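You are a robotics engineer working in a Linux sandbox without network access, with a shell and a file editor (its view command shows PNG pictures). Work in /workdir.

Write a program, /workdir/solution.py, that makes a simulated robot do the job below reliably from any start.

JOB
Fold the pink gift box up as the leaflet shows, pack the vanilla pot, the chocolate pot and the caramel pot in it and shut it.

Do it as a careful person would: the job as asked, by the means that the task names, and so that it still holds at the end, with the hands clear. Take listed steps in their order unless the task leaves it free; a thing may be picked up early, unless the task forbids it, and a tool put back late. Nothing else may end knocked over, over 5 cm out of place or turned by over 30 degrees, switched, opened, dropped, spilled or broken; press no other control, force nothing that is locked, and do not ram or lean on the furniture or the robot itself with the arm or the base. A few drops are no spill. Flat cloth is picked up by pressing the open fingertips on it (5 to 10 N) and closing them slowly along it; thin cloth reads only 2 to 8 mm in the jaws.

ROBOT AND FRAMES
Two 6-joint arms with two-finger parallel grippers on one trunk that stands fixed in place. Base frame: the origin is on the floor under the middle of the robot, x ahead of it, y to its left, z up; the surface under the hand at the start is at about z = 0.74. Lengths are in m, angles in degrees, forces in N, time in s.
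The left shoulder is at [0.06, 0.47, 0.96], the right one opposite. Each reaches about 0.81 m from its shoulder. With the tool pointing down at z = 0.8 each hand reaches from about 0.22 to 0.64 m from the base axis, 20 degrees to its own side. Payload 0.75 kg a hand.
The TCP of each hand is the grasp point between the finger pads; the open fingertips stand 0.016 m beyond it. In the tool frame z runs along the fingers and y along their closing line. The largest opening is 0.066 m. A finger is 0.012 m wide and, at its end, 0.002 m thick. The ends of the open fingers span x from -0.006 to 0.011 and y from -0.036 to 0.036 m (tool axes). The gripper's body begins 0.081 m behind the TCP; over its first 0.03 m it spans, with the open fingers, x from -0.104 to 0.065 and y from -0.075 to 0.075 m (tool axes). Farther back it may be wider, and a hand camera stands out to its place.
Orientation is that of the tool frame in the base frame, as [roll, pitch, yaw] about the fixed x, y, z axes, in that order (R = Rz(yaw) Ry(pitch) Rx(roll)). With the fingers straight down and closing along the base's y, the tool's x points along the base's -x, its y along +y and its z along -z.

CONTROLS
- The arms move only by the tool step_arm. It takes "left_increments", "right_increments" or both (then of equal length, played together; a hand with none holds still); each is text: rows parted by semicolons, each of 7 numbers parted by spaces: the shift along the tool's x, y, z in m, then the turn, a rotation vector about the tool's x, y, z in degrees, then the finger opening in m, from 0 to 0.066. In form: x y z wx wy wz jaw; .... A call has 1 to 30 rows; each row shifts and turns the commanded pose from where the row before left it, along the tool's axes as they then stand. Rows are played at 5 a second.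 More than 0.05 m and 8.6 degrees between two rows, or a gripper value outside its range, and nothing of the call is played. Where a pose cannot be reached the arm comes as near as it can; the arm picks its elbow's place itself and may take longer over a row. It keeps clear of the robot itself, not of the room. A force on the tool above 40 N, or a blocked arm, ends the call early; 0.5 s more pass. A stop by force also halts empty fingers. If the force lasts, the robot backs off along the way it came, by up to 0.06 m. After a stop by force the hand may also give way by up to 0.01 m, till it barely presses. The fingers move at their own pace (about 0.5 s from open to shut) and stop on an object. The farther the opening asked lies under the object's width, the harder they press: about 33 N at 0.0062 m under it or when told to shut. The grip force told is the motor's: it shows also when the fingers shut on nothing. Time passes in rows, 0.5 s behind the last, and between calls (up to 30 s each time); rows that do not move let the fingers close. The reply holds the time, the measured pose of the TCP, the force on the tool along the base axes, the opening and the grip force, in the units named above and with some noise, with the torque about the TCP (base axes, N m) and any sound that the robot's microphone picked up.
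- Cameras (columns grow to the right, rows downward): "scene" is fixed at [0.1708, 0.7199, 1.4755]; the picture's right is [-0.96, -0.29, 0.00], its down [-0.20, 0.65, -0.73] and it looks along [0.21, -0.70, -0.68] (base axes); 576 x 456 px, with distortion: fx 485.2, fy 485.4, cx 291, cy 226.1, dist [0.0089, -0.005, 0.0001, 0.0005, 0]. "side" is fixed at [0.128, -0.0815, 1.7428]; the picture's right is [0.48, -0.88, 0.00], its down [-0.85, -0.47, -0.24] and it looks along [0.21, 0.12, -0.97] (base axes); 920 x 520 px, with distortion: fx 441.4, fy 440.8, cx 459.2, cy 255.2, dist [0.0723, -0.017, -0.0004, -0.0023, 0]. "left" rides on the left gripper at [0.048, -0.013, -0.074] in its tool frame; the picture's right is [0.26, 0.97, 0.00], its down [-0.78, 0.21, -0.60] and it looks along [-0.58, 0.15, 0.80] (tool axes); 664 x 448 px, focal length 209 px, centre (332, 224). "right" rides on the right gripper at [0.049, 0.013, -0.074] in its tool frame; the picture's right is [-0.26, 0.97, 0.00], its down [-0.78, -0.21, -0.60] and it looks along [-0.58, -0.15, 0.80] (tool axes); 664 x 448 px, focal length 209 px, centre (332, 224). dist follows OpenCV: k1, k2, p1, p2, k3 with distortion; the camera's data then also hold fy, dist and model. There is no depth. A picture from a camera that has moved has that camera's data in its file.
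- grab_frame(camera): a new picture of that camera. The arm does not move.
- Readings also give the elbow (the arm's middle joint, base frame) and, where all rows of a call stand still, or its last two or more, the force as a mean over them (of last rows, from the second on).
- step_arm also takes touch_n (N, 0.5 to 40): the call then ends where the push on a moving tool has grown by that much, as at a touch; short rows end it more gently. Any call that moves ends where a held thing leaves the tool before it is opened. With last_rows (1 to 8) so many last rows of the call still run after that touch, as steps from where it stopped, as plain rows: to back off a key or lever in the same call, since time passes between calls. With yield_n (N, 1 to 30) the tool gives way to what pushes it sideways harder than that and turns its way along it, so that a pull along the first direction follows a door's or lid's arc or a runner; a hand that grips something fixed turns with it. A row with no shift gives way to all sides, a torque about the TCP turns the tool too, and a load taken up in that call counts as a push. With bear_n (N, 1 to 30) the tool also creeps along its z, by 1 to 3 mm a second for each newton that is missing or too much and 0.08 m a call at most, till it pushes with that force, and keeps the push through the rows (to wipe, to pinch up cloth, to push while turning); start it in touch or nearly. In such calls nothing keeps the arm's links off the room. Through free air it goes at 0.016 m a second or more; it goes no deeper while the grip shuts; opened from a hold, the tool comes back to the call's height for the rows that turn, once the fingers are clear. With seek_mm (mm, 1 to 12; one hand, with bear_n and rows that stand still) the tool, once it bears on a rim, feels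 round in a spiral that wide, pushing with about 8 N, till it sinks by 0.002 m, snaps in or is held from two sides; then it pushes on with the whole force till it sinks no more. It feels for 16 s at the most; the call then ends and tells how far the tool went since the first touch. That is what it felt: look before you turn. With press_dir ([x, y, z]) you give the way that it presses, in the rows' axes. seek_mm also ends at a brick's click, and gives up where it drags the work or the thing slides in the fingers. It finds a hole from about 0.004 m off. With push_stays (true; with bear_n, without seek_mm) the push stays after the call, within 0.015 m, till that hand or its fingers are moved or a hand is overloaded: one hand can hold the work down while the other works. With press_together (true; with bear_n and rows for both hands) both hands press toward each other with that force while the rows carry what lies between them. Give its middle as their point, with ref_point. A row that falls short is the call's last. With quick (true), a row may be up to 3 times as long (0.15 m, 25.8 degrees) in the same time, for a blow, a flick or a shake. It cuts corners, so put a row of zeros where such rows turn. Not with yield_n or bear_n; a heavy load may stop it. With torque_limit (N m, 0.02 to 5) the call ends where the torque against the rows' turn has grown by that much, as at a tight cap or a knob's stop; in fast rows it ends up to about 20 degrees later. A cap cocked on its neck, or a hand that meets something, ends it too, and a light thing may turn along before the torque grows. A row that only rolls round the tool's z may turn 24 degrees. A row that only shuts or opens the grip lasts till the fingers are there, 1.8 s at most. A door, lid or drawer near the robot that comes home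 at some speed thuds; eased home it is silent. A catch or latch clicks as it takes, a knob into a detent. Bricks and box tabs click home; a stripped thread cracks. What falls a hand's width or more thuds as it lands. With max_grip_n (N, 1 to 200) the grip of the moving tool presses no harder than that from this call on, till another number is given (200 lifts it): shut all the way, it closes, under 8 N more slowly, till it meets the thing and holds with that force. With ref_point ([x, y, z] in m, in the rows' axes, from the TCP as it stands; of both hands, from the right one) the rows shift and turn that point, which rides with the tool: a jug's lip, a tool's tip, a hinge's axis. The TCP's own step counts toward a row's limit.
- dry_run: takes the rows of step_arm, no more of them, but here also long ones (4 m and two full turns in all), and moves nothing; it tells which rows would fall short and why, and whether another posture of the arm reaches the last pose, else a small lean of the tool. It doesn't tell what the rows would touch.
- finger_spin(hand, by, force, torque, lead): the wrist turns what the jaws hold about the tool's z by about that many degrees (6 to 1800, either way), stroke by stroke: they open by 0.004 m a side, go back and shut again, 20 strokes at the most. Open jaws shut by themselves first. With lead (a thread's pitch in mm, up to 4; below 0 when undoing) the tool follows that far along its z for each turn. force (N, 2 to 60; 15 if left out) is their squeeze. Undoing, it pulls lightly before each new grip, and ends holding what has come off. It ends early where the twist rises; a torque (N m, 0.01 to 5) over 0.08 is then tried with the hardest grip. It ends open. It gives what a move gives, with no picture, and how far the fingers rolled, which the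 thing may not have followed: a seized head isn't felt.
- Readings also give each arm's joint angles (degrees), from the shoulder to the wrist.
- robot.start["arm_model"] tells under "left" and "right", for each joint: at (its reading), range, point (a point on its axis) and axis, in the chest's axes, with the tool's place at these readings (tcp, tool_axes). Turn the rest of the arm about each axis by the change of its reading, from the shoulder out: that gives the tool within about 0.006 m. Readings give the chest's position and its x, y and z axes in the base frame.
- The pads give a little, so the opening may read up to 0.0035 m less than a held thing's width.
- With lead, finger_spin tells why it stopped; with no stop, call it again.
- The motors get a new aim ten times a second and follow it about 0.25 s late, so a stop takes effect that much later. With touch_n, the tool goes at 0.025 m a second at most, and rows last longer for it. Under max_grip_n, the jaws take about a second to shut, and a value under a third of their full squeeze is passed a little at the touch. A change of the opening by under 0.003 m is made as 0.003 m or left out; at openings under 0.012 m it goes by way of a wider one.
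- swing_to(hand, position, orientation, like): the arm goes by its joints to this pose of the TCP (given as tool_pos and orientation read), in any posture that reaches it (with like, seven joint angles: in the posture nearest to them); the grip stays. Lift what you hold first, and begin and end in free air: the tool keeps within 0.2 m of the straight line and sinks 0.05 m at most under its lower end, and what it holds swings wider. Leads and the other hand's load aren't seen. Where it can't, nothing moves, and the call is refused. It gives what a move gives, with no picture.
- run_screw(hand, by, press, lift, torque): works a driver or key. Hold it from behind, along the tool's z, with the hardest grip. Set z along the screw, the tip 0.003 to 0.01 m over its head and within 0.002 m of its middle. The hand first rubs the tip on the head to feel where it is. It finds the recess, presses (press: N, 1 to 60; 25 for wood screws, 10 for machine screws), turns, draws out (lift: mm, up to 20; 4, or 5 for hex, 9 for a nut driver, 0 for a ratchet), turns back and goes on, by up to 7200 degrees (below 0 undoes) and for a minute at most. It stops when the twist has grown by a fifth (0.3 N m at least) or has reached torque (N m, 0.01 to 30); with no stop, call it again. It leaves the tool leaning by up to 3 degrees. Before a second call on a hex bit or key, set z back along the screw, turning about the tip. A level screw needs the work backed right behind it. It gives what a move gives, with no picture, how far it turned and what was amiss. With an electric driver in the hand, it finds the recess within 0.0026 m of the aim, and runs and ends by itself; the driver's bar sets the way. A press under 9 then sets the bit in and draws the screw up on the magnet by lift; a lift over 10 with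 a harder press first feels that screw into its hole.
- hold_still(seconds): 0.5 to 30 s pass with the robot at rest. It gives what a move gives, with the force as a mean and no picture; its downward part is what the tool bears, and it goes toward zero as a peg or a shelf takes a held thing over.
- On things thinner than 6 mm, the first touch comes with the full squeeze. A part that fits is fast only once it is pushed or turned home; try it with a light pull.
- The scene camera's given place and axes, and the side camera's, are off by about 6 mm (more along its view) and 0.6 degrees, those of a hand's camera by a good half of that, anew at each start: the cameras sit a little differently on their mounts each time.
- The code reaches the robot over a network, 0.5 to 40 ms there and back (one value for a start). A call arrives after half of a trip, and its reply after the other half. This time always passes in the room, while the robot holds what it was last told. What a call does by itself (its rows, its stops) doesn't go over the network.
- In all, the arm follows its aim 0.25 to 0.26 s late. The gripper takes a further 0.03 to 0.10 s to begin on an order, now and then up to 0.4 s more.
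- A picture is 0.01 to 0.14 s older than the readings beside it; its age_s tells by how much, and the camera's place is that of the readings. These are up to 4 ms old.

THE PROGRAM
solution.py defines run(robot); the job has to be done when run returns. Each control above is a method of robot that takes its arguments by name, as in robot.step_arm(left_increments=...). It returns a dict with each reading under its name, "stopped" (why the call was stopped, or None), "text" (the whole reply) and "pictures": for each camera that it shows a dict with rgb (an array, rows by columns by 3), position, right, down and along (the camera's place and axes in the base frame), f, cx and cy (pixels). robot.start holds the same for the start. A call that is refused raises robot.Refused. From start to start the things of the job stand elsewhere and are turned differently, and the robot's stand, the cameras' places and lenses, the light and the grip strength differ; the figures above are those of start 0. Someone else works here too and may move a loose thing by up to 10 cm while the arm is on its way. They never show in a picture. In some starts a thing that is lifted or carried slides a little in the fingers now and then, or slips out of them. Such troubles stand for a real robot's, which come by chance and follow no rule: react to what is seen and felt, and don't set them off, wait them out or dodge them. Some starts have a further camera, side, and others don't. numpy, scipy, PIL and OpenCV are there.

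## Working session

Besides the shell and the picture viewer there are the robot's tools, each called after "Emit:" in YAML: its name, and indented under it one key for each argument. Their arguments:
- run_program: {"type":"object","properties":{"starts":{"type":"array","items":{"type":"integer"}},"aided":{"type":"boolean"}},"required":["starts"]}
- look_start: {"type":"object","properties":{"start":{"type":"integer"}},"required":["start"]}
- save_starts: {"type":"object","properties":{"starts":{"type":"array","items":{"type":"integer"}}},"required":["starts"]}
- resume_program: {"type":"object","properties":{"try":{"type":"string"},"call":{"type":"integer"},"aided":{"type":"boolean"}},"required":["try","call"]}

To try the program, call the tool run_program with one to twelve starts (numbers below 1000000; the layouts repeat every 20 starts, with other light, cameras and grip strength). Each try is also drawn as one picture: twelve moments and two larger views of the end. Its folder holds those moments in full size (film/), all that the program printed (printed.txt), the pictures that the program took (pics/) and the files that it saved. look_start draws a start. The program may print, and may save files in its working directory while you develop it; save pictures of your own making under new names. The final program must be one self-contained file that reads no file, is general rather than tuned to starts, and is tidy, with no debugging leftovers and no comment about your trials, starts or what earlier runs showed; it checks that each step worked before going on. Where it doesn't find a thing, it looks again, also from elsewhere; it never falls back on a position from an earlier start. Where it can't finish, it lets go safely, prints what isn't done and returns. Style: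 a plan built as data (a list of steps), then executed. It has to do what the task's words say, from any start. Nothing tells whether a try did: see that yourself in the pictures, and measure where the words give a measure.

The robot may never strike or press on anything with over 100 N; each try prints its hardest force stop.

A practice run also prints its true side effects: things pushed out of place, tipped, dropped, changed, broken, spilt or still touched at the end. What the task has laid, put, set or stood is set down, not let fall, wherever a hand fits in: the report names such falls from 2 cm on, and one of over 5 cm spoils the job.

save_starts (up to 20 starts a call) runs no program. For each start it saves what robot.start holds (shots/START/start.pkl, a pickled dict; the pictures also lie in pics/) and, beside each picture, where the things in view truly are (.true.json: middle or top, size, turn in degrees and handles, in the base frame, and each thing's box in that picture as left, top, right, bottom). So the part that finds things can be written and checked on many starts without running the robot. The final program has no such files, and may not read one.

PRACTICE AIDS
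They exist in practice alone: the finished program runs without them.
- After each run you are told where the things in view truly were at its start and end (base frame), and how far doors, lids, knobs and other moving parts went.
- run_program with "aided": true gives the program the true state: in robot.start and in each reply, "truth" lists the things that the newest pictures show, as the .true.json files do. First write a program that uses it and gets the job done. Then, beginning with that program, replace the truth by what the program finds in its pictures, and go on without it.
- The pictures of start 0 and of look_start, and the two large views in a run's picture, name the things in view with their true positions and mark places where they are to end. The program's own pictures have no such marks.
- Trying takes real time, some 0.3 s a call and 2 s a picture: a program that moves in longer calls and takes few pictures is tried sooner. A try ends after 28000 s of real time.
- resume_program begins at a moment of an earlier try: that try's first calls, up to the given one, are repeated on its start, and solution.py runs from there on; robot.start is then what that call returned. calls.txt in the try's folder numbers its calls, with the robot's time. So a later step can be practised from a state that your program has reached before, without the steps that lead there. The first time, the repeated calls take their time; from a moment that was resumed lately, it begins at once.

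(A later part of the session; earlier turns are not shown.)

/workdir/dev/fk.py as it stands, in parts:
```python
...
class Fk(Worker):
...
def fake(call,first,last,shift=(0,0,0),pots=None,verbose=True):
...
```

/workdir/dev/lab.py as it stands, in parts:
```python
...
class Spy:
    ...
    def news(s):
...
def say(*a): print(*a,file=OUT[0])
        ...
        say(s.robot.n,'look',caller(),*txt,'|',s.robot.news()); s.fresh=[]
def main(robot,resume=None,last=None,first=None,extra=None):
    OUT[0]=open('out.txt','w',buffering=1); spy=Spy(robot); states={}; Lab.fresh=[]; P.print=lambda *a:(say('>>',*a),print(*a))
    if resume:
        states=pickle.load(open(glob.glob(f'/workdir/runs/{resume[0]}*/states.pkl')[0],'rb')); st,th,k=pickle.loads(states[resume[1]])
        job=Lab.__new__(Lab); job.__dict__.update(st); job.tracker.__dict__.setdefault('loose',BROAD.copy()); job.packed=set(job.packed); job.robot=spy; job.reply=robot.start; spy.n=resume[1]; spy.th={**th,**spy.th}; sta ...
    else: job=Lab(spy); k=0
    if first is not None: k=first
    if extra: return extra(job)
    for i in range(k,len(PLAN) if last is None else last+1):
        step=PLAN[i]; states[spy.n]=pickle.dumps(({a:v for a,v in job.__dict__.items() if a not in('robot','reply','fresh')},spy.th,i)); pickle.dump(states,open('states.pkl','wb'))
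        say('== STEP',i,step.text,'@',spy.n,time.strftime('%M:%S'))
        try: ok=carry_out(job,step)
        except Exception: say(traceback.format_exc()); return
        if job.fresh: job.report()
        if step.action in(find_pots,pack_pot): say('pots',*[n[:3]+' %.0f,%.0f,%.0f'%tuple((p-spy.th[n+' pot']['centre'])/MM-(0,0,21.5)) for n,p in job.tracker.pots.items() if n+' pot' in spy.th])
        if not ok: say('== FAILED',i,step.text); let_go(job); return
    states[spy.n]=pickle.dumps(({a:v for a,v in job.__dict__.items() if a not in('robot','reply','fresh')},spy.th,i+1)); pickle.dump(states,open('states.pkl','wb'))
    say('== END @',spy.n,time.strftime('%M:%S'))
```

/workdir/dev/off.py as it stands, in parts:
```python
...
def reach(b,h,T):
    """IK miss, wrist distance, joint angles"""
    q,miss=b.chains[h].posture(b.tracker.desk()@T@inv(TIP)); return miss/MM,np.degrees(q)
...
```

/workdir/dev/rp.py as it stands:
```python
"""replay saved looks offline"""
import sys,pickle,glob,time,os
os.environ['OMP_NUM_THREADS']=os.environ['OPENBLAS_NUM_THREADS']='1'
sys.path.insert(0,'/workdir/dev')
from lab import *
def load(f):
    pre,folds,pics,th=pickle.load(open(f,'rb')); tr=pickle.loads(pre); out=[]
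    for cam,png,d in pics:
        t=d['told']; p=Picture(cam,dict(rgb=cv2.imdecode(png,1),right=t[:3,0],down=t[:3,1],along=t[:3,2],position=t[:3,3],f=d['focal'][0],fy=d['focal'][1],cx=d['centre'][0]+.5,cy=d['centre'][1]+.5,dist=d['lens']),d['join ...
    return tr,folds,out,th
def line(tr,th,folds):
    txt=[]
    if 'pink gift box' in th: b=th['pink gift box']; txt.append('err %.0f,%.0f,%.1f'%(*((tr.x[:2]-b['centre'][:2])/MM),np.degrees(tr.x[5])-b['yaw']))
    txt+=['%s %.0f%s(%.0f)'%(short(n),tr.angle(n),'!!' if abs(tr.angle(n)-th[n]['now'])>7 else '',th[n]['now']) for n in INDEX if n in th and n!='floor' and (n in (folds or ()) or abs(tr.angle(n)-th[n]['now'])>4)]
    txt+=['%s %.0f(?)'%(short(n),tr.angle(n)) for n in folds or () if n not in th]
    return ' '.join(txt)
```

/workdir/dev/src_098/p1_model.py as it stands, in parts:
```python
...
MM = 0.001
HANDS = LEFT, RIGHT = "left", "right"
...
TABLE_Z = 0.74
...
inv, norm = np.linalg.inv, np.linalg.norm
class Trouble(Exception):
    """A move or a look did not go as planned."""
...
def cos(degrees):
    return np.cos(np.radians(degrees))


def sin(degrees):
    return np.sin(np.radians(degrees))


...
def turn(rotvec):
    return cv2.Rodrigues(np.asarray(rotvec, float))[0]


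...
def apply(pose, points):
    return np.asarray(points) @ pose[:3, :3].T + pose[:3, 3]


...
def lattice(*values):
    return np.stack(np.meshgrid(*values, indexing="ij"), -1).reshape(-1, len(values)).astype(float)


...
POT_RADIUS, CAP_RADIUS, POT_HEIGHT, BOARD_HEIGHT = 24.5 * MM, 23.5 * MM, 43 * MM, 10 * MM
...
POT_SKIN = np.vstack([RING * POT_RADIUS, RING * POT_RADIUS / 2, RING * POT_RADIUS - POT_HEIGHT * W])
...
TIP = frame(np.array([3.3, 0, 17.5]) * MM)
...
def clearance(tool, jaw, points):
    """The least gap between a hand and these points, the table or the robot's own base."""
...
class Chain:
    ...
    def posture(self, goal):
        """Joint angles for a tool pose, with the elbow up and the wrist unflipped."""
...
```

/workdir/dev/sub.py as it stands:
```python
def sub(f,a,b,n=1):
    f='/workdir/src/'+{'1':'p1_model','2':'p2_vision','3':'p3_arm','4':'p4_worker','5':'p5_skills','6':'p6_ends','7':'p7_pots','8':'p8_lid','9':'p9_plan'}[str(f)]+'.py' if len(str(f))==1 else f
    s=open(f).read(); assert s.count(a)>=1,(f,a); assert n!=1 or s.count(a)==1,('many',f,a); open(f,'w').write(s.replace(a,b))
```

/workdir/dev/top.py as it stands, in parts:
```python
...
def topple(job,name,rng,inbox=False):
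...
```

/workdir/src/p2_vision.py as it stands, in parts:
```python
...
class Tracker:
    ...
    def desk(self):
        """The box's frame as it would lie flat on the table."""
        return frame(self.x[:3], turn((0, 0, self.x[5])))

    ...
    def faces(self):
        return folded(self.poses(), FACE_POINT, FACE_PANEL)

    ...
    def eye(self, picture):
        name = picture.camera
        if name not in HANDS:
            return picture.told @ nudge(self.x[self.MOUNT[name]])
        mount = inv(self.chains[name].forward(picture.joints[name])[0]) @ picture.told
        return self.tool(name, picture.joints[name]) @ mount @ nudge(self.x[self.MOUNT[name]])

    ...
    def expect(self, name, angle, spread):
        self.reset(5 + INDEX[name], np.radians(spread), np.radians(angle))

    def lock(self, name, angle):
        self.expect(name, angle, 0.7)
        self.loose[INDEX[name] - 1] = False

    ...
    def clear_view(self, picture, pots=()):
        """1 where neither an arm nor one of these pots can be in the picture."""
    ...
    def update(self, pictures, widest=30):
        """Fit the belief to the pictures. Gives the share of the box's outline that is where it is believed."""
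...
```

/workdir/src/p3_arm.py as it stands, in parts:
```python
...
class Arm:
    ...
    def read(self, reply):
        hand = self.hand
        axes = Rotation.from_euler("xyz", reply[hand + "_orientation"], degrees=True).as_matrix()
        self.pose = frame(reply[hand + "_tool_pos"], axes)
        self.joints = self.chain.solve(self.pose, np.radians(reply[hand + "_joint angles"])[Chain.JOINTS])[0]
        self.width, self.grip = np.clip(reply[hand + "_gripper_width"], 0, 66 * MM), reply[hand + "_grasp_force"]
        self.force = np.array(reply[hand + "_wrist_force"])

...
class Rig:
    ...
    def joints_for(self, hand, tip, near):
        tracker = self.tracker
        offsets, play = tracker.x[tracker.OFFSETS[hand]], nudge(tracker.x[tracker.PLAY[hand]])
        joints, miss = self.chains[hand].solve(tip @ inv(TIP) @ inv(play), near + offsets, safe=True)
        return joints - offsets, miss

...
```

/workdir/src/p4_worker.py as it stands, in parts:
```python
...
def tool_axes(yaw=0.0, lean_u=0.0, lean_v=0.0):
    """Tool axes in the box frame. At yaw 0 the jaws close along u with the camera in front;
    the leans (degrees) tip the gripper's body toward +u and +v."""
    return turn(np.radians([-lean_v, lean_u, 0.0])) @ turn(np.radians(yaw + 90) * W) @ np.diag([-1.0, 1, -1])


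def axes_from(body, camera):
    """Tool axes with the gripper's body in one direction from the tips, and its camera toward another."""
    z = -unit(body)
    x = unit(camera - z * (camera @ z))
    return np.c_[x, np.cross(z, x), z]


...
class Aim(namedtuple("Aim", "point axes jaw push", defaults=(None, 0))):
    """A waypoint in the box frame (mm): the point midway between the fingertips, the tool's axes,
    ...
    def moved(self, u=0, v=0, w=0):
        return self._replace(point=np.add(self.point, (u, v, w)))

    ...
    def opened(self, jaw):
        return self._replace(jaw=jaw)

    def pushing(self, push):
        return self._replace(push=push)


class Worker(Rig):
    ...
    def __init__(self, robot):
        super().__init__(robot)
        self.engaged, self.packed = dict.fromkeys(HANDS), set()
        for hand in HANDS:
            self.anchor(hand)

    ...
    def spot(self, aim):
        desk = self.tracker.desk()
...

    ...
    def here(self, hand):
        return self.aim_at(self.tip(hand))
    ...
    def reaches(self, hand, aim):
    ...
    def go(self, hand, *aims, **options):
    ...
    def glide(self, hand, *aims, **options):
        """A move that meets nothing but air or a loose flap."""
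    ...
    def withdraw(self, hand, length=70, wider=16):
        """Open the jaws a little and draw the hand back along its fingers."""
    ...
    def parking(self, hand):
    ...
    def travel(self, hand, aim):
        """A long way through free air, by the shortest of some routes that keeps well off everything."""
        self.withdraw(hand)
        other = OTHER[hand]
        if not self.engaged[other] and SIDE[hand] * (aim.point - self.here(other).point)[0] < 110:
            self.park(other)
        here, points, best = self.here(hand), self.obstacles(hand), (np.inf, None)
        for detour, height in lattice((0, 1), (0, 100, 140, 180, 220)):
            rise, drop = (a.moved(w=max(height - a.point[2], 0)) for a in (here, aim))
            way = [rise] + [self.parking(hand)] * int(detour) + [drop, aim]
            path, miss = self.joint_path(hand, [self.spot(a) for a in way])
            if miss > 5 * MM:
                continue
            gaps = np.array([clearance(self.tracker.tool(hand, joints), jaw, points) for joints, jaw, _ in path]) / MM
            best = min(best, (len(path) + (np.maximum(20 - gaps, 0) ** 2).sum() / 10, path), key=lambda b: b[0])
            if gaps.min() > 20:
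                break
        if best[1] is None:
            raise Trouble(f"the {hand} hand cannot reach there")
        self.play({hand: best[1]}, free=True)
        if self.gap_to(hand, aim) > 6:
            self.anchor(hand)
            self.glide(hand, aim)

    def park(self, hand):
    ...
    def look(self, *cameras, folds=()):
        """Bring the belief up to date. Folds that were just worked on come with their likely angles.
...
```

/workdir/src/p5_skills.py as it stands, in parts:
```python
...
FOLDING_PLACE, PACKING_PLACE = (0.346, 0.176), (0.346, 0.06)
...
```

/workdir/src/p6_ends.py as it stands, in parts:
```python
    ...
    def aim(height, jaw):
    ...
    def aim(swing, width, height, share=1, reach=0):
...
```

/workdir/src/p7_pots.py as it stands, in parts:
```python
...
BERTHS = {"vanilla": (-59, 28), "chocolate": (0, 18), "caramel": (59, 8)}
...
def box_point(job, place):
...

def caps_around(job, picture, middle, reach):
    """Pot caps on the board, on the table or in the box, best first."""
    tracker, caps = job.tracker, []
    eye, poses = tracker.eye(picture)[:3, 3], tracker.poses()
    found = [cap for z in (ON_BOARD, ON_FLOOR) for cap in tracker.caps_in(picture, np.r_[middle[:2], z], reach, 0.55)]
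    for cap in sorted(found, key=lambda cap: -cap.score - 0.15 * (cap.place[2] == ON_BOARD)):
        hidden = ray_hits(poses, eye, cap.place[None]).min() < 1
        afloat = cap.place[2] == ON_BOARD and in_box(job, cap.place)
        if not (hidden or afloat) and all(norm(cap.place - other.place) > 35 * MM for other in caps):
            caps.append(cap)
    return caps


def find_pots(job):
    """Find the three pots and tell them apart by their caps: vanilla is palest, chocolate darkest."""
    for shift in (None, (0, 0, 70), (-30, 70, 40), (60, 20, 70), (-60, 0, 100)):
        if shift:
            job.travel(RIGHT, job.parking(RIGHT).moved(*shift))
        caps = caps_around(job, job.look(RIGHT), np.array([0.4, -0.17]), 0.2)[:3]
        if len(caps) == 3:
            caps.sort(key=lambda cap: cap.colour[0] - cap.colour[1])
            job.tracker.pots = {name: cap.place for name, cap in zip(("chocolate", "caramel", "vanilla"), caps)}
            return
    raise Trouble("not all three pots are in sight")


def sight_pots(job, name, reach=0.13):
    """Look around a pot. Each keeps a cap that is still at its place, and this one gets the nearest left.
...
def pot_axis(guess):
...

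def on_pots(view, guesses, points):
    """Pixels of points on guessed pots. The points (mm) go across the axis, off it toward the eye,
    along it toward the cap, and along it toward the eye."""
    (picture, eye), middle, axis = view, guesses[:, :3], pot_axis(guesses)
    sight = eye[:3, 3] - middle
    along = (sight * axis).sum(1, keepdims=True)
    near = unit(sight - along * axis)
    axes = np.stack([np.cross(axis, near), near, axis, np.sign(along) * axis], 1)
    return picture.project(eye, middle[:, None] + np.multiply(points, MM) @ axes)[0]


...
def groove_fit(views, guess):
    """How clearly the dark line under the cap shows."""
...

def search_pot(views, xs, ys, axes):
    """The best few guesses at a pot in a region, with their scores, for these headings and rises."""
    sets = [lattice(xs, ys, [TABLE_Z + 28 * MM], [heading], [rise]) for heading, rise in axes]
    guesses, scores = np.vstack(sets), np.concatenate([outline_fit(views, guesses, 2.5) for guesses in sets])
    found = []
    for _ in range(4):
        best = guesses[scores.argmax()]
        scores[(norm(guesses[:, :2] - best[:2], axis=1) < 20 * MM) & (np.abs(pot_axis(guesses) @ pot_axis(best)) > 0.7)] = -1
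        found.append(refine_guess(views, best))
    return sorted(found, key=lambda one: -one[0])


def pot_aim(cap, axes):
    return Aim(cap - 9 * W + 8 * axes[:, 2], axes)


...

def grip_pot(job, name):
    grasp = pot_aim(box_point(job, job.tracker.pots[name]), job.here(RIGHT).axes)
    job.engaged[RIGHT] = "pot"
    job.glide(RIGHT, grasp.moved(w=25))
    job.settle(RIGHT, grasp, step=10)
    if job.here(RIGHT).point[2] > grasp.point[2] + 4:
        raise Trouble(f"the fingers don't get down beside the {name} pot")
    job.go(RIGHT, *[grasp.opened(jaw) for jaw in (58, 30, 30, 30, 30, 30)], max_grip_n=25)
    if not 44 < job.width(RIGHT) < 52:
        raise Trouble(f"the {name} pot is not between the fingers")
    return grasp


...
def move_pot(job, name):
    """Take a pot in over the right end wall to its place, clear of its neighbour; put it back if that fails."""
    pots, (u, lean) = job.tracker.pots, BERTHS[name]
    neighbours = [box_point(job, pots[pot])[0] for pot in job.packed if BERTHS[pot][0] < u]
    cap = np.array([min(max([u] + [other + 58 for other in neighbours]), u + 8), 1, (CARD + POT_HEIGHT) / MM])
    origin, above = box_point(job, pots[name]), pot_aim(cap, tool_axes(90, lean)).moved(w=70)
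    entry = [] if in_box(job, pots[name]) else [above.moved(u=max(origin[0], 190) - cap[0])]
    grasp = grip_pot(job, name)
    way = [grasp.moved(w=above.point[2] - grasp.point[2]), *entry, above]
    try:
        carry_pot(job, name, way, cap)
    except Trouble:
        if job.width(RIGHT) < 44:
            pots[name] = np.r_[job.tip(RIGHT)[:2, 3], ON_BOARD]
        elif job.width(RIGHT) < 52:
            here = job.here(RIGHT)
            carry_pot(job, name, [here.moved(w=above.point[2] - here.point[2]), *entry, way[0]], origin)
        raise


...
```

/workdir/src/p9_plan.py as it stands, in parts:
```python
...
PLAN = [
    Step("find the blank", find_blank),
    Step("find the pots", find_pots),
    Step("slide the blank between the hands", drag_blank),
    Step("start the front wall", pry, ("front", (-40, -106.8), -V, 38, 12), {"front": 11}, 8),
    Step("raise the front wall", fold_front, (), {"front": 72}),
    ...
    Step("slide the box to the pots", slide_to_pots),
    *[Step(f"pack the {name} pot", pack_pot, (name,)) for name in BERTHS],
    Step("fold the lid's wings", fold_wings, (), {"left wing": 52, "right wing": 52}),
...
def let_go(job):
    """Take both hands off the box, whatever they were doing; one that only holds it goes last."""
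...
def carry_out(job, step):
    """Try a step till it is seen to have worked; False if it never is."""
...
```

```bash
cd /workdir; sed -n 1,279p src/p1_model.py; cat dev/tp.py dev/sub.py
```

```text
from collections import namedtuple
from contextlib import suppress

import cv2
import numpy as np
from scipy.signal import fftconvolve
from scipy.spatial import ConvexHull
from scipy.spatial.transform import Rotation

MM = 0.001
HANDS = LEFT, RIGHT = "left", "right"
SIDE, OTHER = {LEFT: -1, RIGHT: 1}, {LEFT: RIGHT, RIGHT: LEFT}
TABLE_Z = 0.74
U, V, W = np.eye(3)
inv, norm = np.linalg.inv, np.linalg.norm


class Trouble(Exception):
    """A move or a look did not go as planned."""


class Slip(Trouble):
    """What was between the fingers has left them."""


# ---------------------------------------------------------------- geometry

def cos(degrees):
    return np.cos(np.radians(degrees))


def sin(degrees):
    return np.sin(np.radians(degrees))


def ramp(first, last, stride):
    """Values after the first up to the last, at most a stride apart."""
    return np.linspace(first, last, int(np.max(np.abs(np.subtract(last, first))) / stride) + 2)[1:]


def unit(v):
    v = np.asarray(v, float)
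    return v / (norm(v, axis=-1, keepdims=True) + 1e-12)


def turn(rotvec):
    return cv2.Rodrigues(np.asarray(rotvec, float))[0]


def turn_of(matrix):
    return Rotation.from_matrix(matrix[:3, :3]).as_rotvec()


def frame(position=(0, 0, 0), axes=np.eye(3)):
    pose = np.eye(4)
    pose[:3, :3], pose[:3, 3] = axes, position
    return pose


def hinge(point, axis, angle):
    axes = turn(axis * angle)
    return frame(point - axes @ point, axes)


def apply(pose, points):
    return np.asarray(points) @ pose[:3, :3].T + pose[:3, 3]


def twists_of(pose):
    """Six rows (spin, velocity): shifts along the pose's axes, then turns about them."""
    axes = pose[:3, :3].T
    return np.block([[np.zeros((3, 3)), axes], [axes, np.cross(pose[:3, 3], axes)]])


def nudge(six):
    return frame(six[:3], turn(six[3:]))


def lattice(*values):
    return np.stack(np.meshgrid(*values, indexing="ij"), -1).reshape(-1, len(values)).astype(float)


# ---------------------------------------------------------------- the box
# Box frame: u to the right, v to the back, w up, from the table under the floor's middle.

CARD = 1.5 * MM


class Panel:
    def __init__(self, name, parent, outline, mirror=(1, 1)):
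        """The outline (mm, on the flat blank) begins with the crease to the parent."""
        self.name, self.parent = name, parent
        flat = np.array(outline, float) * mirror * MM
        self.outline = np.c_[flat, np.full(len(flat), CARD / 2)]
        self.middle = self.outline.mean(0)
        along = unit(np.roll(self.outline, -1, 0) - self.outline)
        outward = np.cross(along, W)
        self.outward = outward * np.sign(((self.outline - self.middle) * outward).sum(1))[:, None]
        self.pivot, self.axis = self.outline[0], np.cross(-self.outward[0], W)

    def covers(self, points):
        return (points @ self.outward.T <= (self.outline * self.outward).sum(1)).all(-1)


def make_panels():
    wall = [(-103.5, 51), (103.5, 51), (103.5, 106.8), (-103.5, 106.8)]
    ear = [(103.5, 53.8), (103.5, 105), (126, 104.7), (151, 90.3), (151, 56.5), (148.5, 54)]
    wing = [(97.5, 202), (97.5, 108), (110, 112), (124, 121.5), (136.5, 136), (146.8, 153), (146.8, 185)]
    tuck = [(94.2, 206), (94.2, 238), (91.5, 247), (85, 254), (76, 257)]
    panels = [
        Panel("floor", None, [(-105.8, -51), (105.8, -51), (105.8, 51), (-105.8, 51)]),
        Panel("front", "floor", wall, (1, -1)),
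        Panel("back", "floor", wall),
        Panel("lid", "back", [(-97.5, 106.8), (97.5, 106.8), (97.5, 206), (-97.5, 206)]),
        Panel("tuck", "lid", [(-94.2, 206)] + tuck + [(-u, v) for u, v in tuck[:0:-1]]),
    ]
    for side, s in zip(HANDS, (-1, 1)):
        panels += [
            Panel(side + " front ear", "front", ear, (s, -1)),
            Panel(side + " back ear", "back", ear, (s, 1)),
            Panel(side + " outer", "floor", [(105.8, -51.5), (105.8, 51.5), (161.7, 51.5), (161.7, -51.5)], (s, 1)),
            Panel(side + " top", side + " outer", [(161.7, -49), (161.7, 49), (166.7, 49), (166.7, -49)], (s, 1)),
            Panel(side + " inner", side + " top", [(166.7, -49), (166.7, 49), (221, 46), (221, -46)], (s, 1)),
            Panel(side + " wing", "lid", wing, (s, 1)),
        ]
    return panels


PANELS = make_panels()
INDEX = {p.name: i for i, p in enumerate(PANELS)}
BROAD = np.array([not p.name.endswith("top") for p in PANELS[1:]])


def make_carries():
    """carries[i, j]: folding panel i takes panel j along."""
    carries = np.eye(len(PANELS), dtype=bool)
    for j, panel in enumerate(PANELS[1:], 1):
        carries[:, j] |= carries[:, INDEX[panel.parent]]
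    return carries


CARRIES = make_carries()


def panel_poses(base, angles):
    poses = [base]
    for panel, angle in zip(PANELS[1:], angles):
        poses.append(poses[INDEX[panel.parent]] @ hinge(panel.pivot, panel.axis, angle))
    return np.array(poses)


def make_rims(spacing=4 * MM):
    """Points along all panel borders: place, outward way, panel, and the panel joined there (or -1)."""
    rims = []
    for i, panel in enumerate(PANELS):
        for k, (a, b) in enumerate(zip(panel.outline, np.roll(panel.outline, -1, 0))):
            count = int(norm(b - a) / spacing)
            for share in (np.arange(count) + 0.5) / max(count, 1):
                point = a + share * (b - a)
                probe = point + panel.outward[k] * 0.5 * MM
                joined = [j for j, other in enumerate(PANELS) if j != i and other.covers(probe)]
                thumb_notch = panel.name == "front" and k == 2 and abs(point[0]) < 11 * MM
                tab = panel.name.endswith("inner") and k == 2 and abs(point[1]) < 10 * MM
                if not (thumb_notch or tab):
                    rims.append((point, panel.outward[k], i, joined[0] if joined else -1))
    return [np.array(column) for column in zip(*rims)]


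def make_faces(spacing=7 * MM):
    """Points spread over the blank, and the panel of each."""
    steps = np.arange(-40, 40) * spacing
    points = lattice(steps, steps, [CARD / 2])
    owners = np.array([panel.covers(points) for panel in PANELS])
    return points[owners.any(0)], owners.argmax(0)[owners.any(0)]


RIM_POINT, RIM_OUT, RIM_PANEL, RIM_JOINED = make_rims()
FACE_POINT, FACE_PANEL = make_faces()


def folded(poses, points, panels):
    """Where points of the flat blank lie when its panels have these poses."""
    return np.einsum("nij,nj->ni", poses[panels, :3, :3], points) + poses[panels, :3, 3]


def ray_hits(poses, eye, points):
    """For each panel and point: where the ray from the eye meets the panel (1 at the point), else inf."""
    hits = np.full((len(PANELS), len(points)), np.inf)
    for i, (panel, pose) in enumerate(zip(PANELS, poses)):
        back = inv(pose)
        start = apply(back, eye)
        way = apply(back, points) - start
        reach = (CARD / 2 - start[2]) / (way[:, 2] + 1e-12)
        inside = panel.covers(start + reach[:, None] * way) & (reach > 0)
        hits[i, inside] = reach[inside]
    return hits


# ---------------------------------------------------------------- the pots

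POT_RADIUS, CAP_RADIUS, POT_HEIGHT, BOARD_HEIGHT = 24.5 * MM, 23.5 * MM, 43 * MM, 10 * MM
RING = np.c_[cos(np.arange(0, 360, 15)), sin(np.arange(0, 360, 15)), np.zeros(24)]
POT_SKIN = np.vstack([RING * POT_RADIUS, RING * POT_RADIUS / 2, RING * POT_RADIUS - POT_HEIGHT * W])


# ---------------------------------------------------------------- the robot

TIP = frame(np.array([3.3, 0, 17.5]) * MM)
FINGER = np.array([(8.3, 0, 17.5), (-1.6, 0, 17.5), (8.3, 2.5, 17.5), (-1.6, 2.5, 17.5), (20, 26.5, -38),
                   (-22, 26.5, -38), (-27, 7, -50), (-27, 27, -50), (25, 7.5, -54), (25, 27, -54)]) * MM
CARRIAGE = lattice((-20, 20), (7.5, 28), (-54, -71)) * MM
BODY = [lattice((-30, 28), (-75, 75), (-81, -105)) * MM, lattice((-104, -55), (-22, 22), (-85, -140)) * MM,
        lattice((-60, 30), (-28, 28), (-100, -190)) * MM, lattice((30, 65), (-26, 26), (-66, -98)) * MM]
FINGER_EDGES = np.array([[(-2.8, 0.5, 14.2), (-23.8, 6.4, -42.4)], [(6.3, 0.2, 17.5), (0.4, 0.2, 17.5)],
                         [(8.4, 4.2, 15.0), (14.5, 16.8, -14.9)]]) * MM
JAW_PLANES = [ConvexHull(part).equations for part in (FINGER, CARRIAGE)]
BODY_PLANES = [np.unique(ConvexHull(part).equations.round(6), axis=0) for part in BODY]
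NEAREST_X = 0.175


def hand_parts(jaw):
    """The hand's convex parts in the tool frame: two fingers, their carriages, then the body."""
    return [(part + (0, jaw / 2, 0)) * (1, s, 1) for part in (FINGER, CARRIAGE) for s in (-1, 1)] + BODY


def clearance(tool, jaw, points):
    """The least gap between a hand and these points, the table or the robot's own base."""
    local = apply(inv(tool), points)
    beside = np.c_[local[:, 0], np.abs(local[:, 1]) - jaw / 2, local[:, 2]]
    pairs = [(beside, planes) for planes in JAW_PLANES] + [(local, planes) for planes in BODY_PLANES]
    lowest = apply(tool, np.vstack(hand_parts(jaw))).min(0)
    return min(lowest[0] - NEAREST_X, lowest[2] - TABLE_Z,
               *((planes[:, :3] @ near.T + planes[:, 3:]).max(0).min() for near, planes in pairs))


class Chain:
    """The six moving joints of one arm."""
    JOINTS = [0, 1, 3, 4, 5, 6]

    def __init__(self, model, chest):
        self.rest = np.radians(model["at"])[self.JOINTS]
        self.limits = np.radians(model["range"])[self.JOINTS]
        self.safe_limits = self.limits + np.radians([3, -3])
        self.safe_limits[[2, 4], 0] = np.radians([22, 6])
        self.points = apply(chest, np.array(model["point"])[self.JOINTS])
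        self.axes = unit(np.array(model["axis"])[self.JOINTS]) @ chest[:3, :3].T
        self.tool = chest @ frame(model["tcp"], Rotation.from_matrix(np.transpose(model["tool_axes"])).as_matrix())

    def forward(self, joints):
        """Tool pose, and a point and the axis of each joint."""
        pose, points, axes = np.eye(4), [], []
        for point, axis, angle in zip(self.points, self.axes, joints - self.rest):
            points.append(apply(pose, point))
            axes.append(pose[:3, :3] @ axis)
            pose = pose @ hinge(point, axis, angle)
        return pose @ self.tool, np.array(points), np.array(axes)

    def solve(self, goal, joints, safe=False):
        """Joint angles near the given ones for a tool pose, and by how much they miss it (m).
        Safe ones keep off the joints' ends, the stretched elbow and the straight wrist."""
        joints, limits = np.array(joints, float), self.safe_limits if safe else self.limits
        for _ in range(50):
            pose, points, axes = self.forward(joints)
            miss = np.r_[goal[:3, 3] - pose[:3, 3], 0.2 * turn_of(goal[:3, :3] @ pose[:3, :3].T)]
            if norm(miss) < 2e-5:
                break
            jacobian = np.vstack([np.cross(axes, pose[:3, 3] - points).T, 0.2 * axes.T])
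            step = jacobian.T @ np.linalg.solve(jacobian @ jacobian.T + 2e-5 * np.eye(6), miss)
            joints = np.clip(joints + step * min(1, 0.25 / np.abs(step).max()), *limits.T)
        return joints, norm(miss)

    def posture(self, goal):
        """Joint angles for a tool pose, with the elbow up and the wrist unflipped."""
        way = goal[:3, 3] - 0.15 * goal[:3, 2] - self.points[0]
        side = np.sign(self.points[0][1])
        seed = np.r_[-side * np.arctan2(way[1], way[0]), np.radians([25, 100, 0, 55, 0])]
        seed[5] = turn_of(inv(self.forward(seed)[0]) @ goal) @ self.tool[:3, :3].T @ self.axes[5]
        tries = [self.solve(goal, seed + (0, 0, 0, 0, 0, shift), True) for shift in (0, -2 * np.pi * np.sign(seed[5]))]
        return min(tries, key=lambda found: found[1])[0]
import sys; sys.path.insert(0,'/workdir/dev')
from rp import *
def loadtop(f):
    name,a,pics,th=pickle.load(open(f,'rb')); out=[]
    for png,d,tr in pics:
        t=d['told']; out.append((Picture('right',dict(rgb=cv2.imdecode(png,1),right=t[:3,0],down=t[:3,1],along=t[:3,2],position=t[:3,3],f=d['focal'][0],fy=d['focal'][1],cx=d['centre'][0]+.5,cy=d['centre'][1]+.5,dist=d['lens']),d['joints'],d['jaws']),pickle.loads(tr)))
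    t=th[name+' pot']; h0=np.degrees(np.arctan2(a[1],a[0])); h=min((t['yaw']+90,t['yaw']-90),key=lambda h:abs((h-h0+180)%360-180))
    return name,np.array(t['centre']),h,t['tilt'],out
FILES=sorted(glob.glob('/workdir/runs/*/top_*.pkl'))
if __name__=='__main__':
    name,c,h,t,out=loadtop(FILES[int(sys.argv[1])])
    ims=[cv2.rotate(p.rgb[...,::-1].copy(),cv2.ROTATE_180) for p,_ in out]
    cv2.imwrite('/workdir/dev/t.png',cv2.resize(np.vstack([np.hstack(ims[:3]),np.hstack(ims[3:])]),None,fx=.75,fy=.75,interpolation=cv2.INTER_AREA))
def sub(f,a,b,n=1):
    f='/workdir/src/'+{'1':'p1_model','2':'p2_vision','3':'p3_arm','4':'p4_worker','5':'p5_skills','6':'p6_ends','7':'p7_pots','8':'p8_lid','9':'p9_plan'}[str(f)]+'.py' if len(str(f))==1 else f
    s=open(f).read(); assert s.count(a)>=1,(f,a); assert n!=1 or s.count(a)==1,('many',f,a); open(f,'w').write(s.replace(a,b))
```

```bash
cd /workdir && cp -r src dev/src_101 && python3 - <<'EOF'
import sys; sys.path.insert(0,'dev')
from sub import sub
s=open('src/p7_pots.py').read()
a=s.index('def pot_aim(cap, axes):'); b=s.index('def grip_pot(job, name):')
new='''def view_from(job, name, aim):
    job.travel(RIGHT, aim)
    picture = job.look(RIGHT)
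    picture.clear = job.tracker.clear_view(picture, other_pots(job, name))
    return picture, job.tracker.eye(picture)


def seek_pot(job, name):
    """Search the table and the box for a pot, first from high up, then from beyond either of its ends."""
    lookouts = [Aim((u, v, 230), tool_axes(0, 12), 66) for u, v in ((40, -30), (40, 90), (170, 90), (300, 90), (300, -30), (170, -30))]
    views = [view_from(job, name, aim) for aim in lookouts if job.reaches(RIGHT, aim)]
    for _, guess in search_pot(views, np.arange(0.2, 0.6, 5 * MM), np.arange(-0.36, 0.2, 5 * MM))[:3]:
        middle, axis = in_box_frame(job, guess * (1, 1, 1, 1, 0))
        choices = [[Aim(middle + end * reach * axis + 75 * W, tool_axes(yaw, 15), 66) for reach in (50, 25) for yaw in (0, 45, 90)]
                   for end in (-1, 1)]
        views = [view_from(job, name, min(aims, key=lambda aim: hardship(job, name, aim))) for aims in choices]
        score, guess = search_pot(views, *guess[:2, None] + np.arange(-16, 17, 4) * MM)[0]
        if score > 0.45:
            return max(guess, guess + (0, 0, 0, 180, 0), key=lambda guess: groove_fit(views, guess))
    raise Trouble(f"the {name} pot is not in sight")


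def stand_up(job, name, guess):
    """Grip a lying pot from its cap's side, turn it upright in the air and set it down where a pot has stood.
    Set down a little aslant, it rocks on to its foot."""
    def holding(middle, way, lean, side):
        axes = axes_from(cos(lean) * W + sin(lean) * way, side * way)
        return Aim(middle + 10 * axes[:, 2], axes)

    def setting(home, heading, slant):
        middle = box_point(job, job.homes[int(home)]) + (21.5 * cos(slant) + 24 * sin(slant) - 43) * W
        return holding(middle, cos(heading) * U + sin(heading) * V, 90 - lean - slant, -side)

    middle, axis = in_box_frame(job, guess)
    lean, side = min(lattice((45, 30, 15, 0), (-1, 1)), key=lambda way: hardship(job, name, holding(middle, axis, *way)) - way[0] / 10)
    free = [i for i, home in enumerate(job.homes) if all(norm(home - cap) > 58 * MM for cap in other_pots(job, name))]
    if not free:
        raise Trouble(f"there is no room to stand the {name} pot")
    place = min(lattice(free, range(0, 360, 30), (0, 12, 24)), key=lambda way: hardship(job, name, setting(*way)) + way[2] / 6)
    grasp, down = holding(middle, axis, lean, side), setting(*place)
    job.travel(RIGHT, grasp.moved(w=75).opened(66))
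    grip_pot(job, name, grasp)
    job.go(RIGHT, grasp.moved(w=8), grasp.moved(w=75), step=12, slack=15)
    job.engaged[RIGHT], job.tracker.pots[name] = None, job.homes[int(place[0])]
    job.travel(RIGHT, down.moved(w=45))
    job.engaged[RIGHT] = "pot"
    job.glide(RIGHT, down.moved(w=12), step=8)
    job.go(RIGHT, down, down.moved(w=-2).pushing(3), step=3)
    job.withdraw(RIGHT)


# ---------------------------------------------------------------- packing

def pot_aim(cap, axes):
    return Aim(cap - 9 * W + 8 * axes[:, 2], axes)


def best_grasp(job, name):
    """The grasp, turned about the pot's axis, that the arm reaches and that leaves most room for the fingers."""
    def grasp(spin):
        return pot_aim(box_point(job, job.tracker.pots[name]), turn(np.radians(spin) * W) @ tool_axes(90, BERTHS[name][1]))

    return grasp(min(range(-90, 91, 15), key=lambda spin: abs(spin) / 20 + hardship(job, name, grasp(spin))))


def hover_over(job, name):
    """Hover over a pot till two looks agree on its place. If it isn't there, look from higher up, then everywhere."""
    pots, height = job.tracker.pots, 70
    for _ in range(10):
        job.travel(RIGHT, best_grasp(job, name).moved(w=height).opened(66))
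        before = pots[name]
        if name in sight_pots(job, name, 0.06 + height * MM):
            if height == 40 and norm((pots[name] - before)[:2]) < 3 * MM:
                return
            height = 40
        elif height < 140:
            height += 50
        else:
            guess, height = seek_pot(job, name), 70
            pots[name] = guess[:3] + POT_HEIGHT / 2 * W
            if guess[4] == 0:
                stand_up(job, name, guess)
    raise Trouble(f"the {name} pot is not in sight")


'''
s=s[:a]+new+s[b:]
open('src/p7_pots.py','w').write(s)
sub(7,'''def grip_pot(job, name):
    grasp = pot_aim(box_point(job, job.tracker.pots[name]), job.here(RIGHT).axes)
    job.engaged''','''def grip_pot(job, name, grasp):
    job.engaged''')
sub(7,'''        raise Trouble(f"the {name} pot is not between the fingers")
    return grasp
''','''        raise Trouble(f"the {name} pot is not between the fingers")
''')
sub(7,'''    grasp = grip_pot(job, name)
''','''    grasp = pot_aim(origin, job.here(RIGHT).axes)
    grip_pot(job, name, grasp)
''')
sub(7,'''def caps_around(job, picture, middle, reach):''','''def other_pots(job, name):
    return [cap for pot, cap in job.tracker.pots.items() if pot != name]


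def hardship(job, name, aim):
    """How cramped the open right hand is at an aim near a pot and just over it, or how far out of its reach."""
    points = np.vstack([job.tracker.faces()] + [cap + POT_SKIN for cap in other_pots(job, name)])
    tips = [job.spot(aim.moved(w=height)).pose for height in (0, 45)]
    reached = [job.joints_for(RIGHT, tip, job.chains[RIGHT].posture(tip @ inv(TIP))) for tip in tips]
    room = min(clearance(tip @ inv(TIP), 66 * MM, points) for tip in tips) / MM
    return max(5 * miss / MM + max(20 - np.degrees(joints[4]), 0) / 2 for joints, miss in reached) - min(room, 12)


def caps_around(job, picture, middle, reach):''')
sub(7,'''("chocolate", "caramel", "vanilla"), caps)}
''','''("chocolate", "caramel", "vanilla"), caps)}
            job.homes = [cap.place for cap in caps]
''')
sub(7,'''def on_pots(view, guesses, points):''','''def in_box_frame(job, guess):
    return box_point(job, guess[:3]), pot_axis(guess) @ job.tracker.desk()[:3, :3]


def on_pots(view, guesses, points):''')
sub(7,'''def search_pot(views, xs, ys, axes):
    """The best few guesses at a pot in a region, with their scores, for these headings and rises."""
''','''def search_pot(views, xs, ys):
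    """The best few guesses at a lying or standing pot in a region, with their scores."""
    axes = [(heading, 0) for heading in range(0, 180, 20)] + [(0, 90)]
''')
sub(4,"self.engaged, self.packed = dict.fromkeys(HANDS), set()","self.engaged, self.packed, self.homes = dict.fromkeys(HANDS), set(), []")
sub(4,"[self.parking(hand)] * int(detour)","[self.parking(hand).opened(None)] * int(detour)")
EOF
sed -n 60,135p src/p7_pots.py
```

```text
    """Look around a pot. Each keeps a cap that is still at its place, and this one gets the nearest left.
    Gives the pots that were seen."""
    pots, seen = job.tracker.pots, set()
    places = [cap.place for cap in caps_around(job, job.look(RIGHT), pots[name], reach)]
    for within, names in ((20 * MM, BERTHS), (2 * reach, [name]), (120 * MM, BERTHS)):
        for pot in names:
            gaps = [norm(place - pots[pot]) for place in places]
            if pot not in seen and min(gaps, default=np.inf) < within:
                pots[pot] = places.pop(int(np.argmin(gaps)))
                seen.add(pot)
    return seen


# ---------------------------------------------------------------- a pot that has fallen
# A guess at a pot is its middle (m), then the heading and the rise (degrees) of its axis from foot to cap.

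def pot_axis(guess):
    heading, rise = guess[..., 3], guess[..., 4]
    return np.stack([cos(heading) * cos(rise), sin(heading) * cos(rise), sin(rise)], -1)


def in_box_frame(job, guess):
    return box_point(job, guess[:3]), pot_axis(guess) @ job.tracker.desk()[:3, :3]


def on_pots(view, guesses, points):
    """Pixels of points on guessed pots. The points (mm) go across the axis, off it toward the eye,
    along it toward the cap, and along it toward the eye."""
    (picture, eye), middle, axis = view, guesses[:, :3], pot_axis(guesses)
    sight = eye[:3, 3] - middle
    along = (sight * axis).sum(1, keepdims=True)
    near = unit(sight - along * axis)
    axes = np.stack([np.cross(axis, near), near, axis, np.sign(along) * axis], 1)
    return picture.project(eye, middle[:, None] + np.multiply(points, MM) @ axes)[0]


def outline_fit(views, guesses, blur):
    """For each guess, how well the pictures' edges run along its silhouette."""
    def outline(step):
        return ([(r, 0, h + step, 0) for r in (-24, 24) for h in range(-15, 16, 10)]
                + [(22.5 * cos(a + step), 22.5 * sin(a + step) * s, 0, -21.5 * s) for s in (-1, 1) for a in range(30, 151, 20)])

    total = 0
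    for view in views:
        picture = view[0]
        down, right = np.gradient(picture.colour, axis=(0, 1))
        edge = ((right + 1j * down) ** 2).sum(2) / ((down ** 2 + right ** 2).sum(2) + 0.02 ** 2) * picture.clear
        field = cv2.GaussianBlur(np.dstack([edge.real, edge.imag]).astype(np.float32), (0, 0), blur)
        pixel, onward = (on_pots(view, guesses, outline(step)) for step in (0, 1))
        along = -(sample(field, pixel) @ (1, 1j) * (unit(onward - pixel) @ (1, -1j)) ** 2).real
        card = sample(np.float32((picture.pink > 0.85) & (picture.light > 4.2)), (2 * pixel + pixel.mean(1, keepdims=True)) / 3)
        total += np.maximum(along.mean(1) - card.mean(1), 0) ** 2
    return np.sqrt(total / len(views))


def groove_fit(views, guess):
    """How clearly the dark line under the cap shows."""
    band = [(24 * sin(a), 24 * cos(a), h, 0) for a in range(-50, 51, 5) for h in np.arange(9.5, 19.6, 0.5)]
    lights = [sample(view[0].light, on_pots(view, guess[None], band)).reshape(21, -1) for view in views]
    return np.mean([np.median((np.minimum(light[:, :-8], light[:, 8:]) - light[:, 4:-4]).max(1)) for light in lights])


def refine_guess(views, guess):
    for step, blur in ((2.6, 2.0), (1.3, 1.0)):
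        guesses = guess + lattice(*[np.arange(-2, 3) * MM] * 3, np.arange(-3, 4) * 2.3, [0]) * step
        scores = outline_fit(views, guesses, blur)
        guess = guesses[scores.argmax()]
    return scores.max(), guess


def search_pot(views, xs, ys):
    """The best few guesses at a lying or standing pot in a region, with their scores."""
    axes = [(heading, 0) for heading in range(0, 180, 20)] + [(0, 90)]
    sets = [lattice(xs, ys, [TABLE_Z + 28 * MM], [heading], [rise]) for heading, rise in axes]
    guesses, scores = np.vstack(sets), np.concatenate([outline_fit(views, guesses, 2.5) for guesses in sets])
    found = []
```

```bash
cd /workdir && python3 - <<'EOF'
import sys; sys.path.insert(0,'dev')
from sub import sub
sub(7,"job.travel(RIGHT, down.moved(w=45))","job.travel(RIGHT, down.moved(w=60))")
sub(9,'pack_pot, (name,)) for','pack_pot, (name,), {}, 6) for')
sub('/workdir/dev/lab.py',"def main(robot,resume=None,last=None,first=None,extra=None):","def main(robot,resume=None,last=None,first=None,extra=None,hook=None):")
sub('/workdir/dev/lab.py',"        try: ok=carry_out(job,step)\n","        try:\n            if hook: hook(job,i)\n            ok=carry_out(job,step)\n")
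sub('/workdir/dev/lab.py',"job.packed=set(job.packed);","job.packed=set(job.packed); job.__dict__.setdefault('homes',list(job.tracker.pots.values()));")
EOF
cat >> dev/top.py <<'EOF'
import p7_pots
CUR={}
_search=p7_pots.search_pot; _stand=p7_pots.stand_up; _groove=p7_pots.groove_fit
def truth(job,name):
    t=job.robot.th[name+' pot']; return np.array(t['centre']),t['yaw'],t['tilt']
def spy_search(views,xs,ys):
    t0=time.process_time(); F=_search(views,xs,ys); job,name=CUR['job'],CUR['name']; c,yaw,tilt=truth(job,name)
    say('SEARCH',len(views),'views %.0fs'%(time.process_time()-t0),'true',np.round(c/MM),'yaw %.0f tilt %.0f laid %.0f'%(yaw,tilt,CUR.get('h',0)),*['| %.2f %s h%.0f r%.0f'%(s,np.round((g[:3]-c)/MM),g[3],g[4]) for s,g in F[:3]])
    pickle.dump((name,c,yaw,tilt,CUR.get('h',0),F,[(cv2.imencode('.png',p.rgb)[1],{k:getattr(p,k) for k in('joints','jaws','told','focal','centre','lens')},cv2.imencode('.png',p.clear.astype(np.uint8))[1],e) for p,e in views]),open('srch_%03d.pkl'%job.robot.n,'wb'))
    return F
def spy_groove(views,g):
    r=_groove(views,g); say('GROOVE h%.0f %.3f'%(g[3],r)); return r
def spy_stand(job,name,g):
    try: _stand(job,name,g)
    finally: say('STOOD',name,job.robot.news())
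p7_pots.search_pot=spy_search; p7_pots.groove_fit=spy_groove; p7_pots.stand_up=spy_stand
def hook(job,i):
    if PLAN[i].action is not pack_pot: return
    name=PLAN[i].arguments[0]; CUR.update(job=job,name=name)
    seed=int(abs(job.tracker.x[22])*1e7)%100000+i; rng=np.random.default_rng(seed)
    job.park(LEFT)
    try:
        a=topple(job,name,rng,rng.random()<.4); CUR['h']=np.degrees(np.arctan2(a[1],a[0])); say('TOPPLED',name,'heading %.0f'%CUR['h'])
    except Trouble as e: say('TOPPLE TROUBLE',e); let_go(job)
EOF
cat > dev/fk2.py <<'EOF'
"""kinematic dry run of the fallen-pot recovery"""
from fk import *
import fk
job=fake(6,2,2)
for n,a in dict(front=89.5,back=89.5,lid=-37).items(): job.tracker.expect(n,a,1)
for h in HANDS:
    for n,a in (("outer", 89.5), ("top", 92), ("inner", 88), ("front ear", 90), ("back ear", 90)): job.tracker.lock(f'{h} {n}',a)
job.tracker.x[:2]=PACKING_PLACE; job.engaged=dict.fromkeys(HANDS); job.park(LEFT); job.park(RIGHT)
job.homes=list(job.tracker.pots.values()); print(job.homes)
Fk.width=lambda s,h: 48 if s.engaged[h]=='pot' else s.arms[h].width/MM
print([job.reaches(RIGHT,Aim((u, v, 230), tool_axes(0, 12), 66)) for u, v in ((40, -30), (40, 90), (170, 90), (300, 90), (300, -30), (170, -30))])
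rng=np.random.default_rng(0); H=p7_pots.hardship
for k in range(24):
    inbox=k%2
    p=apply(job.tracker.desk(),np.array([rng.uniform(-75,75),rng.uniform(-22,22),26])*MM) if inbox else np.array([rng.uniform(.25,.55),rng.uniform(-.32,-.09),TABLE_Z+.03])
    if min(norm((p-c)[:2]) for c in other_pots(job,'vanilla'))<.056: continue
    g=np.r_[p,rng.uniform(0,360),0]; t0=time.time(); log=[]
    T=job.travel
    def tr(h,a): log.append('%.0f'%H(job,'vanilla',a.moved(w=-75 if not log else -60))+' lean %.0f'%np.degrees(np.arccos(-a.axes[2,2]))); T(h,a)
    job.travel=tr
    try: p7_pots.stand_up(job,'vanilla',g)
    except Trouble as e: print('  TROUBLE',e)
    del job.travel; job.engaged[RIGHT]=None
    print(np.round(box_point(job,p)),'h%.0f'%g[3],log,'%.0fs'%(time.time()-t0))
EOF
cd dev && python3 fk2.py 2>&1 | tail -90
```

```text
STEP 2 slide the blank between the hands 0 0
end 6 13
    12 r gap=4
[array([ 0.4, -0.2,  0.8]), array([ 0.5, -0.1,  0.8]), array([ 0.3, -0.2,  0.8])]
[np.True_, np.False_, np.True_, np.True_, np.True_, np.True_]
   stand_up:191 7 r gap=2 hands/base 2
[318.  95.  30.] h15 ['-12 lean 45', '-12 lean 45'] 5s
  TROUBLE the right hand cannot reach there
[-73.  14.  26.] h329 ['1144 lean 0'] 11s
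   stand_up:183 34 r gap=2 hands/base 2
[ 7. 19. 26.] h294 ['9 lean 15', '-12 lean 63'] 10s
   stand_up:191 7 r gap=-2 hands/base -2
[183. -95.  30.] h12 ['-12 lean 30', '-12 lean 48'] 5s
   stand_up:183 44 r gap=-2 hands/base -2
   stand_up:191 7 r gap=-2 hands/base -2
[ 34. -14.  26.] h311 ['4 lean 30', '-12 lean 48'] 8s
   stand_up:183 27 r gap=-2 hands/base -2
   stand_up:191 7 r gap=-5 hands/base -5
[311.  66.  30.] h152 ['-11 lean 15', '-12 lean 51'] 8s
   stand_up:183 34 r gap=-5 hands/base -5
   stand_up:191 7 r gap=-2 hands/base -2
[-71. -17.  26.] h241 ['4 lean 30', '-12 lean 48'] 6s
  TROUBLE the right hand cannot reach there
[-17.  22.  26.] h353 ['892 lean 0'] 8s
   stand_up:183 16 r gap=-2 hands/base -2
   anchor stand_up:187
[28. -5. 26.] h49 ['-1 lean 0', '-12 lean 90'] 10s
   anchor stand_up:187
   stand_up:191 7 r gap=-15
[259. 120.  30.] h112 ['-12 lean 0', '-12 lean 90'] 7s
  TROUBLE the right hand cannot reach there
[-2. 17. 26.] h336 ['330 lean 0'] 9s
  TROUBLE the right hand cannot reach there
[-27.   4.  26.] h122 ['893 lean 0'] 8s
   anchor stand_up:187
[175.  21.  30.] h82 ['-10 lean 0', '-12 lean 90'] 9s
[ 18. -18.  26.] h300 ['7 lean 30', '-12 lean 60'] 8s
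   stand_up:191 7 r gap=2 hands/base 2
[325. 140.  30.] h316 ['-12 lean 45', '-12 lean 45'] 4s
  TROUBLE the right hand cannot reach there
[-66.  -7.  26.] h54 ['1021 lean 15'] 8s
  TROUBLE the right hand cannot reach there
[-40. -20.  26.] h146 ['981 lean 0'] 8s
   stand_up:183 19 r gap=2 hands/base 2
   anchor stand_up:187
   stand_up:191 7 r gap=-15
[359. -36.  30.] h209 ['-12 lean 0', '-12 lean 90'] 7s
  TROUBLE the right hand cannot reach there
[-30.   8.  26.] h72 ['879 lean 15'] 8s
```

```bash
cd /workdir && python3 - <<'EOF'
import sys; sys.path.insert(0,'dev')
s=open('src/p7_pots.py').read()
a=s.index('def stand_up(job, name, guess):'); b=s.index('# ---------------------------------------------------------------- packing')
new='''def stand_up(job, name, guess):
    """Grip a lying pot from its cap's side, turn it upright in the air and set it down where a pot has stood.
    Set down a little aslant, it rocks on to its foot."""
    def holding(centre, way, up, lean, side):
        axes = axes_from(cos(lean) * up + sin(lean) * way, side * (cos(lean) * way - sin(lean) * up))
        return Aim(centre + 10 * axes[:, 2], axes)

    def taking(lean, side, roll):
        return holding(middle, axis, turn(np.radians(roll) * axis) @ W, lean, side)

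    def setting(home, heading, slant):
        centre = box_point(job, job.homes[int(home)]) + (21.5 * cos(slant) + 24 * sin(slant) - 43) * W
        return holding(centre, cos(heading) * U + sin(heading) * V, W, 90 - take[0] - slant, -take[1])

    middle, axis = in_box_frame(job, guess)
    free = [i for i, home in enumerate(job.homes) if all(norm(home - cap) > 58 * MM for cap in other_pots(job, name))]
    if not free:
        raise Trouble(f"there is no room to stand the {name} pot")
    take = min(lattice((45, 30, 15, 0), (-1, 1), (0, -15, 15, -30, 30)),
               key=lambda way: hardship(job, name, taking(*way)) - way[0] / 8 + abs(way[2]) / 10)
    put = min(lattice(free, range(0, 360, 30), (0, 12, 24, 34)), key=lambda way: hardship(job, name, setting(*way)) + way[2] / 6)
    grasp, down = taking(*take), setting(*put)
    job.travel(RIGHT, grasp.moved(w=60).opened(66))
    grip_pot(job, name, grasp)
    job.go(RIGHT, grasp.moved(w=8), grasp.moved(w=70), step=12, slack=15)
    job.engaged[RIGHT], job.tracker.pots[name] = None, job.homes[int(put[0])]
    job.travel(RIGHT, down.moved(w=60))
    job.engaged[RIGHT] = "pot"
    job.glide(RIGHT, down.moved(w=12), step=8)
    job.go(RIGHT, down, down.moved(w=-2).pushing(3), step=3)
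    job.go(RIGHT, *[down.opened(62)] * 6, down.moved(w=60), step=12)
    job.engaged[RIGHT] = None


'''
open('src/p7_pots.py','w').write(s[:a]+new+s[b:])
EOF
cd dev && sed -i 's/w=-75 if not log else -60/w=-60/' fk2.py && python3 fk2.py 2>&1 | tail -90
```

```text
STEP 2 slide the blank between the hands 0 0
end 6 13
    12 r gap=4
[array([ 0.4, -0.2,  0.8]), array([ 0.5, -0.1,  0.8]), array([ 0.3, -0.2,  0.8])]
[np.True_, np.False_, np.True_, np.True_, np.True_, np.True_]
[318.  95.  30.] h15 ['-12 lean 45', '-12 lean 45'] 9s
[-73.  14.  26.] h329 ['2 lean 33', '-12 lean 51'] 14s
[ 7. 19. 26.] h294 ['5 lean 33', '-12 lean 63'] 15s
[183. -95.  30.] h12 ['-12 lean 30', '-12 lean 48'] 8s
[ 34. -14.  26.] h311 ['4 lean 30', '-12 lean 48'] 10s
[311.  66.  30.] h152 ['-11 lean 15', '-12 lean 51'] 9s
[-71. -17.  26.] h241 ['3 lean 47', '-12 lean 45'] 14s
[-17.  22.  26.] h353 ['-1 lean 15', '-4 lean 56'] 14s
[28. -5. 26.] h49 ['-1 lean 0', '-12 lean 66'] 16s
[259. 120.  30.] h112 ['-12 lean 0', '-4 lean 56'] 10s
[-2. 17. 26.] h336 ['-6 lean 15', '-4 lean 56'] 14s
[-27.   4.  26.] h122 ['6 lean 15', '-4 lean 56'] 15s
   stand_up:187 39 r q46=169
   grip_pot:235 2 r q46=170
   grip_pot:236 3 r q46=172
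   grip_pot:239 6 r q46=172
   stand_up:189 7 r q46=171
[175.  21.  30.] h82 ['-10 lean 21', '-12 lean 51'] 11s
[ 18. -18.  26.] h300 ['7 lean 30', '-12 lean 60'] 11s
[325. 140.  30.] h316 ['-12 lean 45', '-12 lean 45'] 8s
  TROUBLE the right hand cannot reach there
[-66.  -7.  26.] h54 ['994 lean 30'] 14s
   stand_up:187 15 hands/base 5
   grip_pot:235 2 hands/base 5
   grip_pot:236 3 hands/base 5
   grip_pot:239 6 hands/base 5
   stand_up:189 7 hands/base 5
   stand_up:191 21 r q3=22 hands/base 5
[-40. -20.  26.] h146 ['6 lean 21', '-12 lean 63'] 16s
[359. -36.  30.] h209 ['-12 lean 0', '-4 lean 56'] 9s
  TROUBLE the right hand cannot reach there
[-30.   8.  26.] h72 ['469 lean 30'] 16s
```

```bash
cd /workdir && cat > solution.py <<'EOF'
import sys; sys.path.insert(0,'/workdir/dev')
import lab,top
def run(robot): lab.main(robot,last=22,hook=top.hook)
EOF
```

```text
(no output)
```

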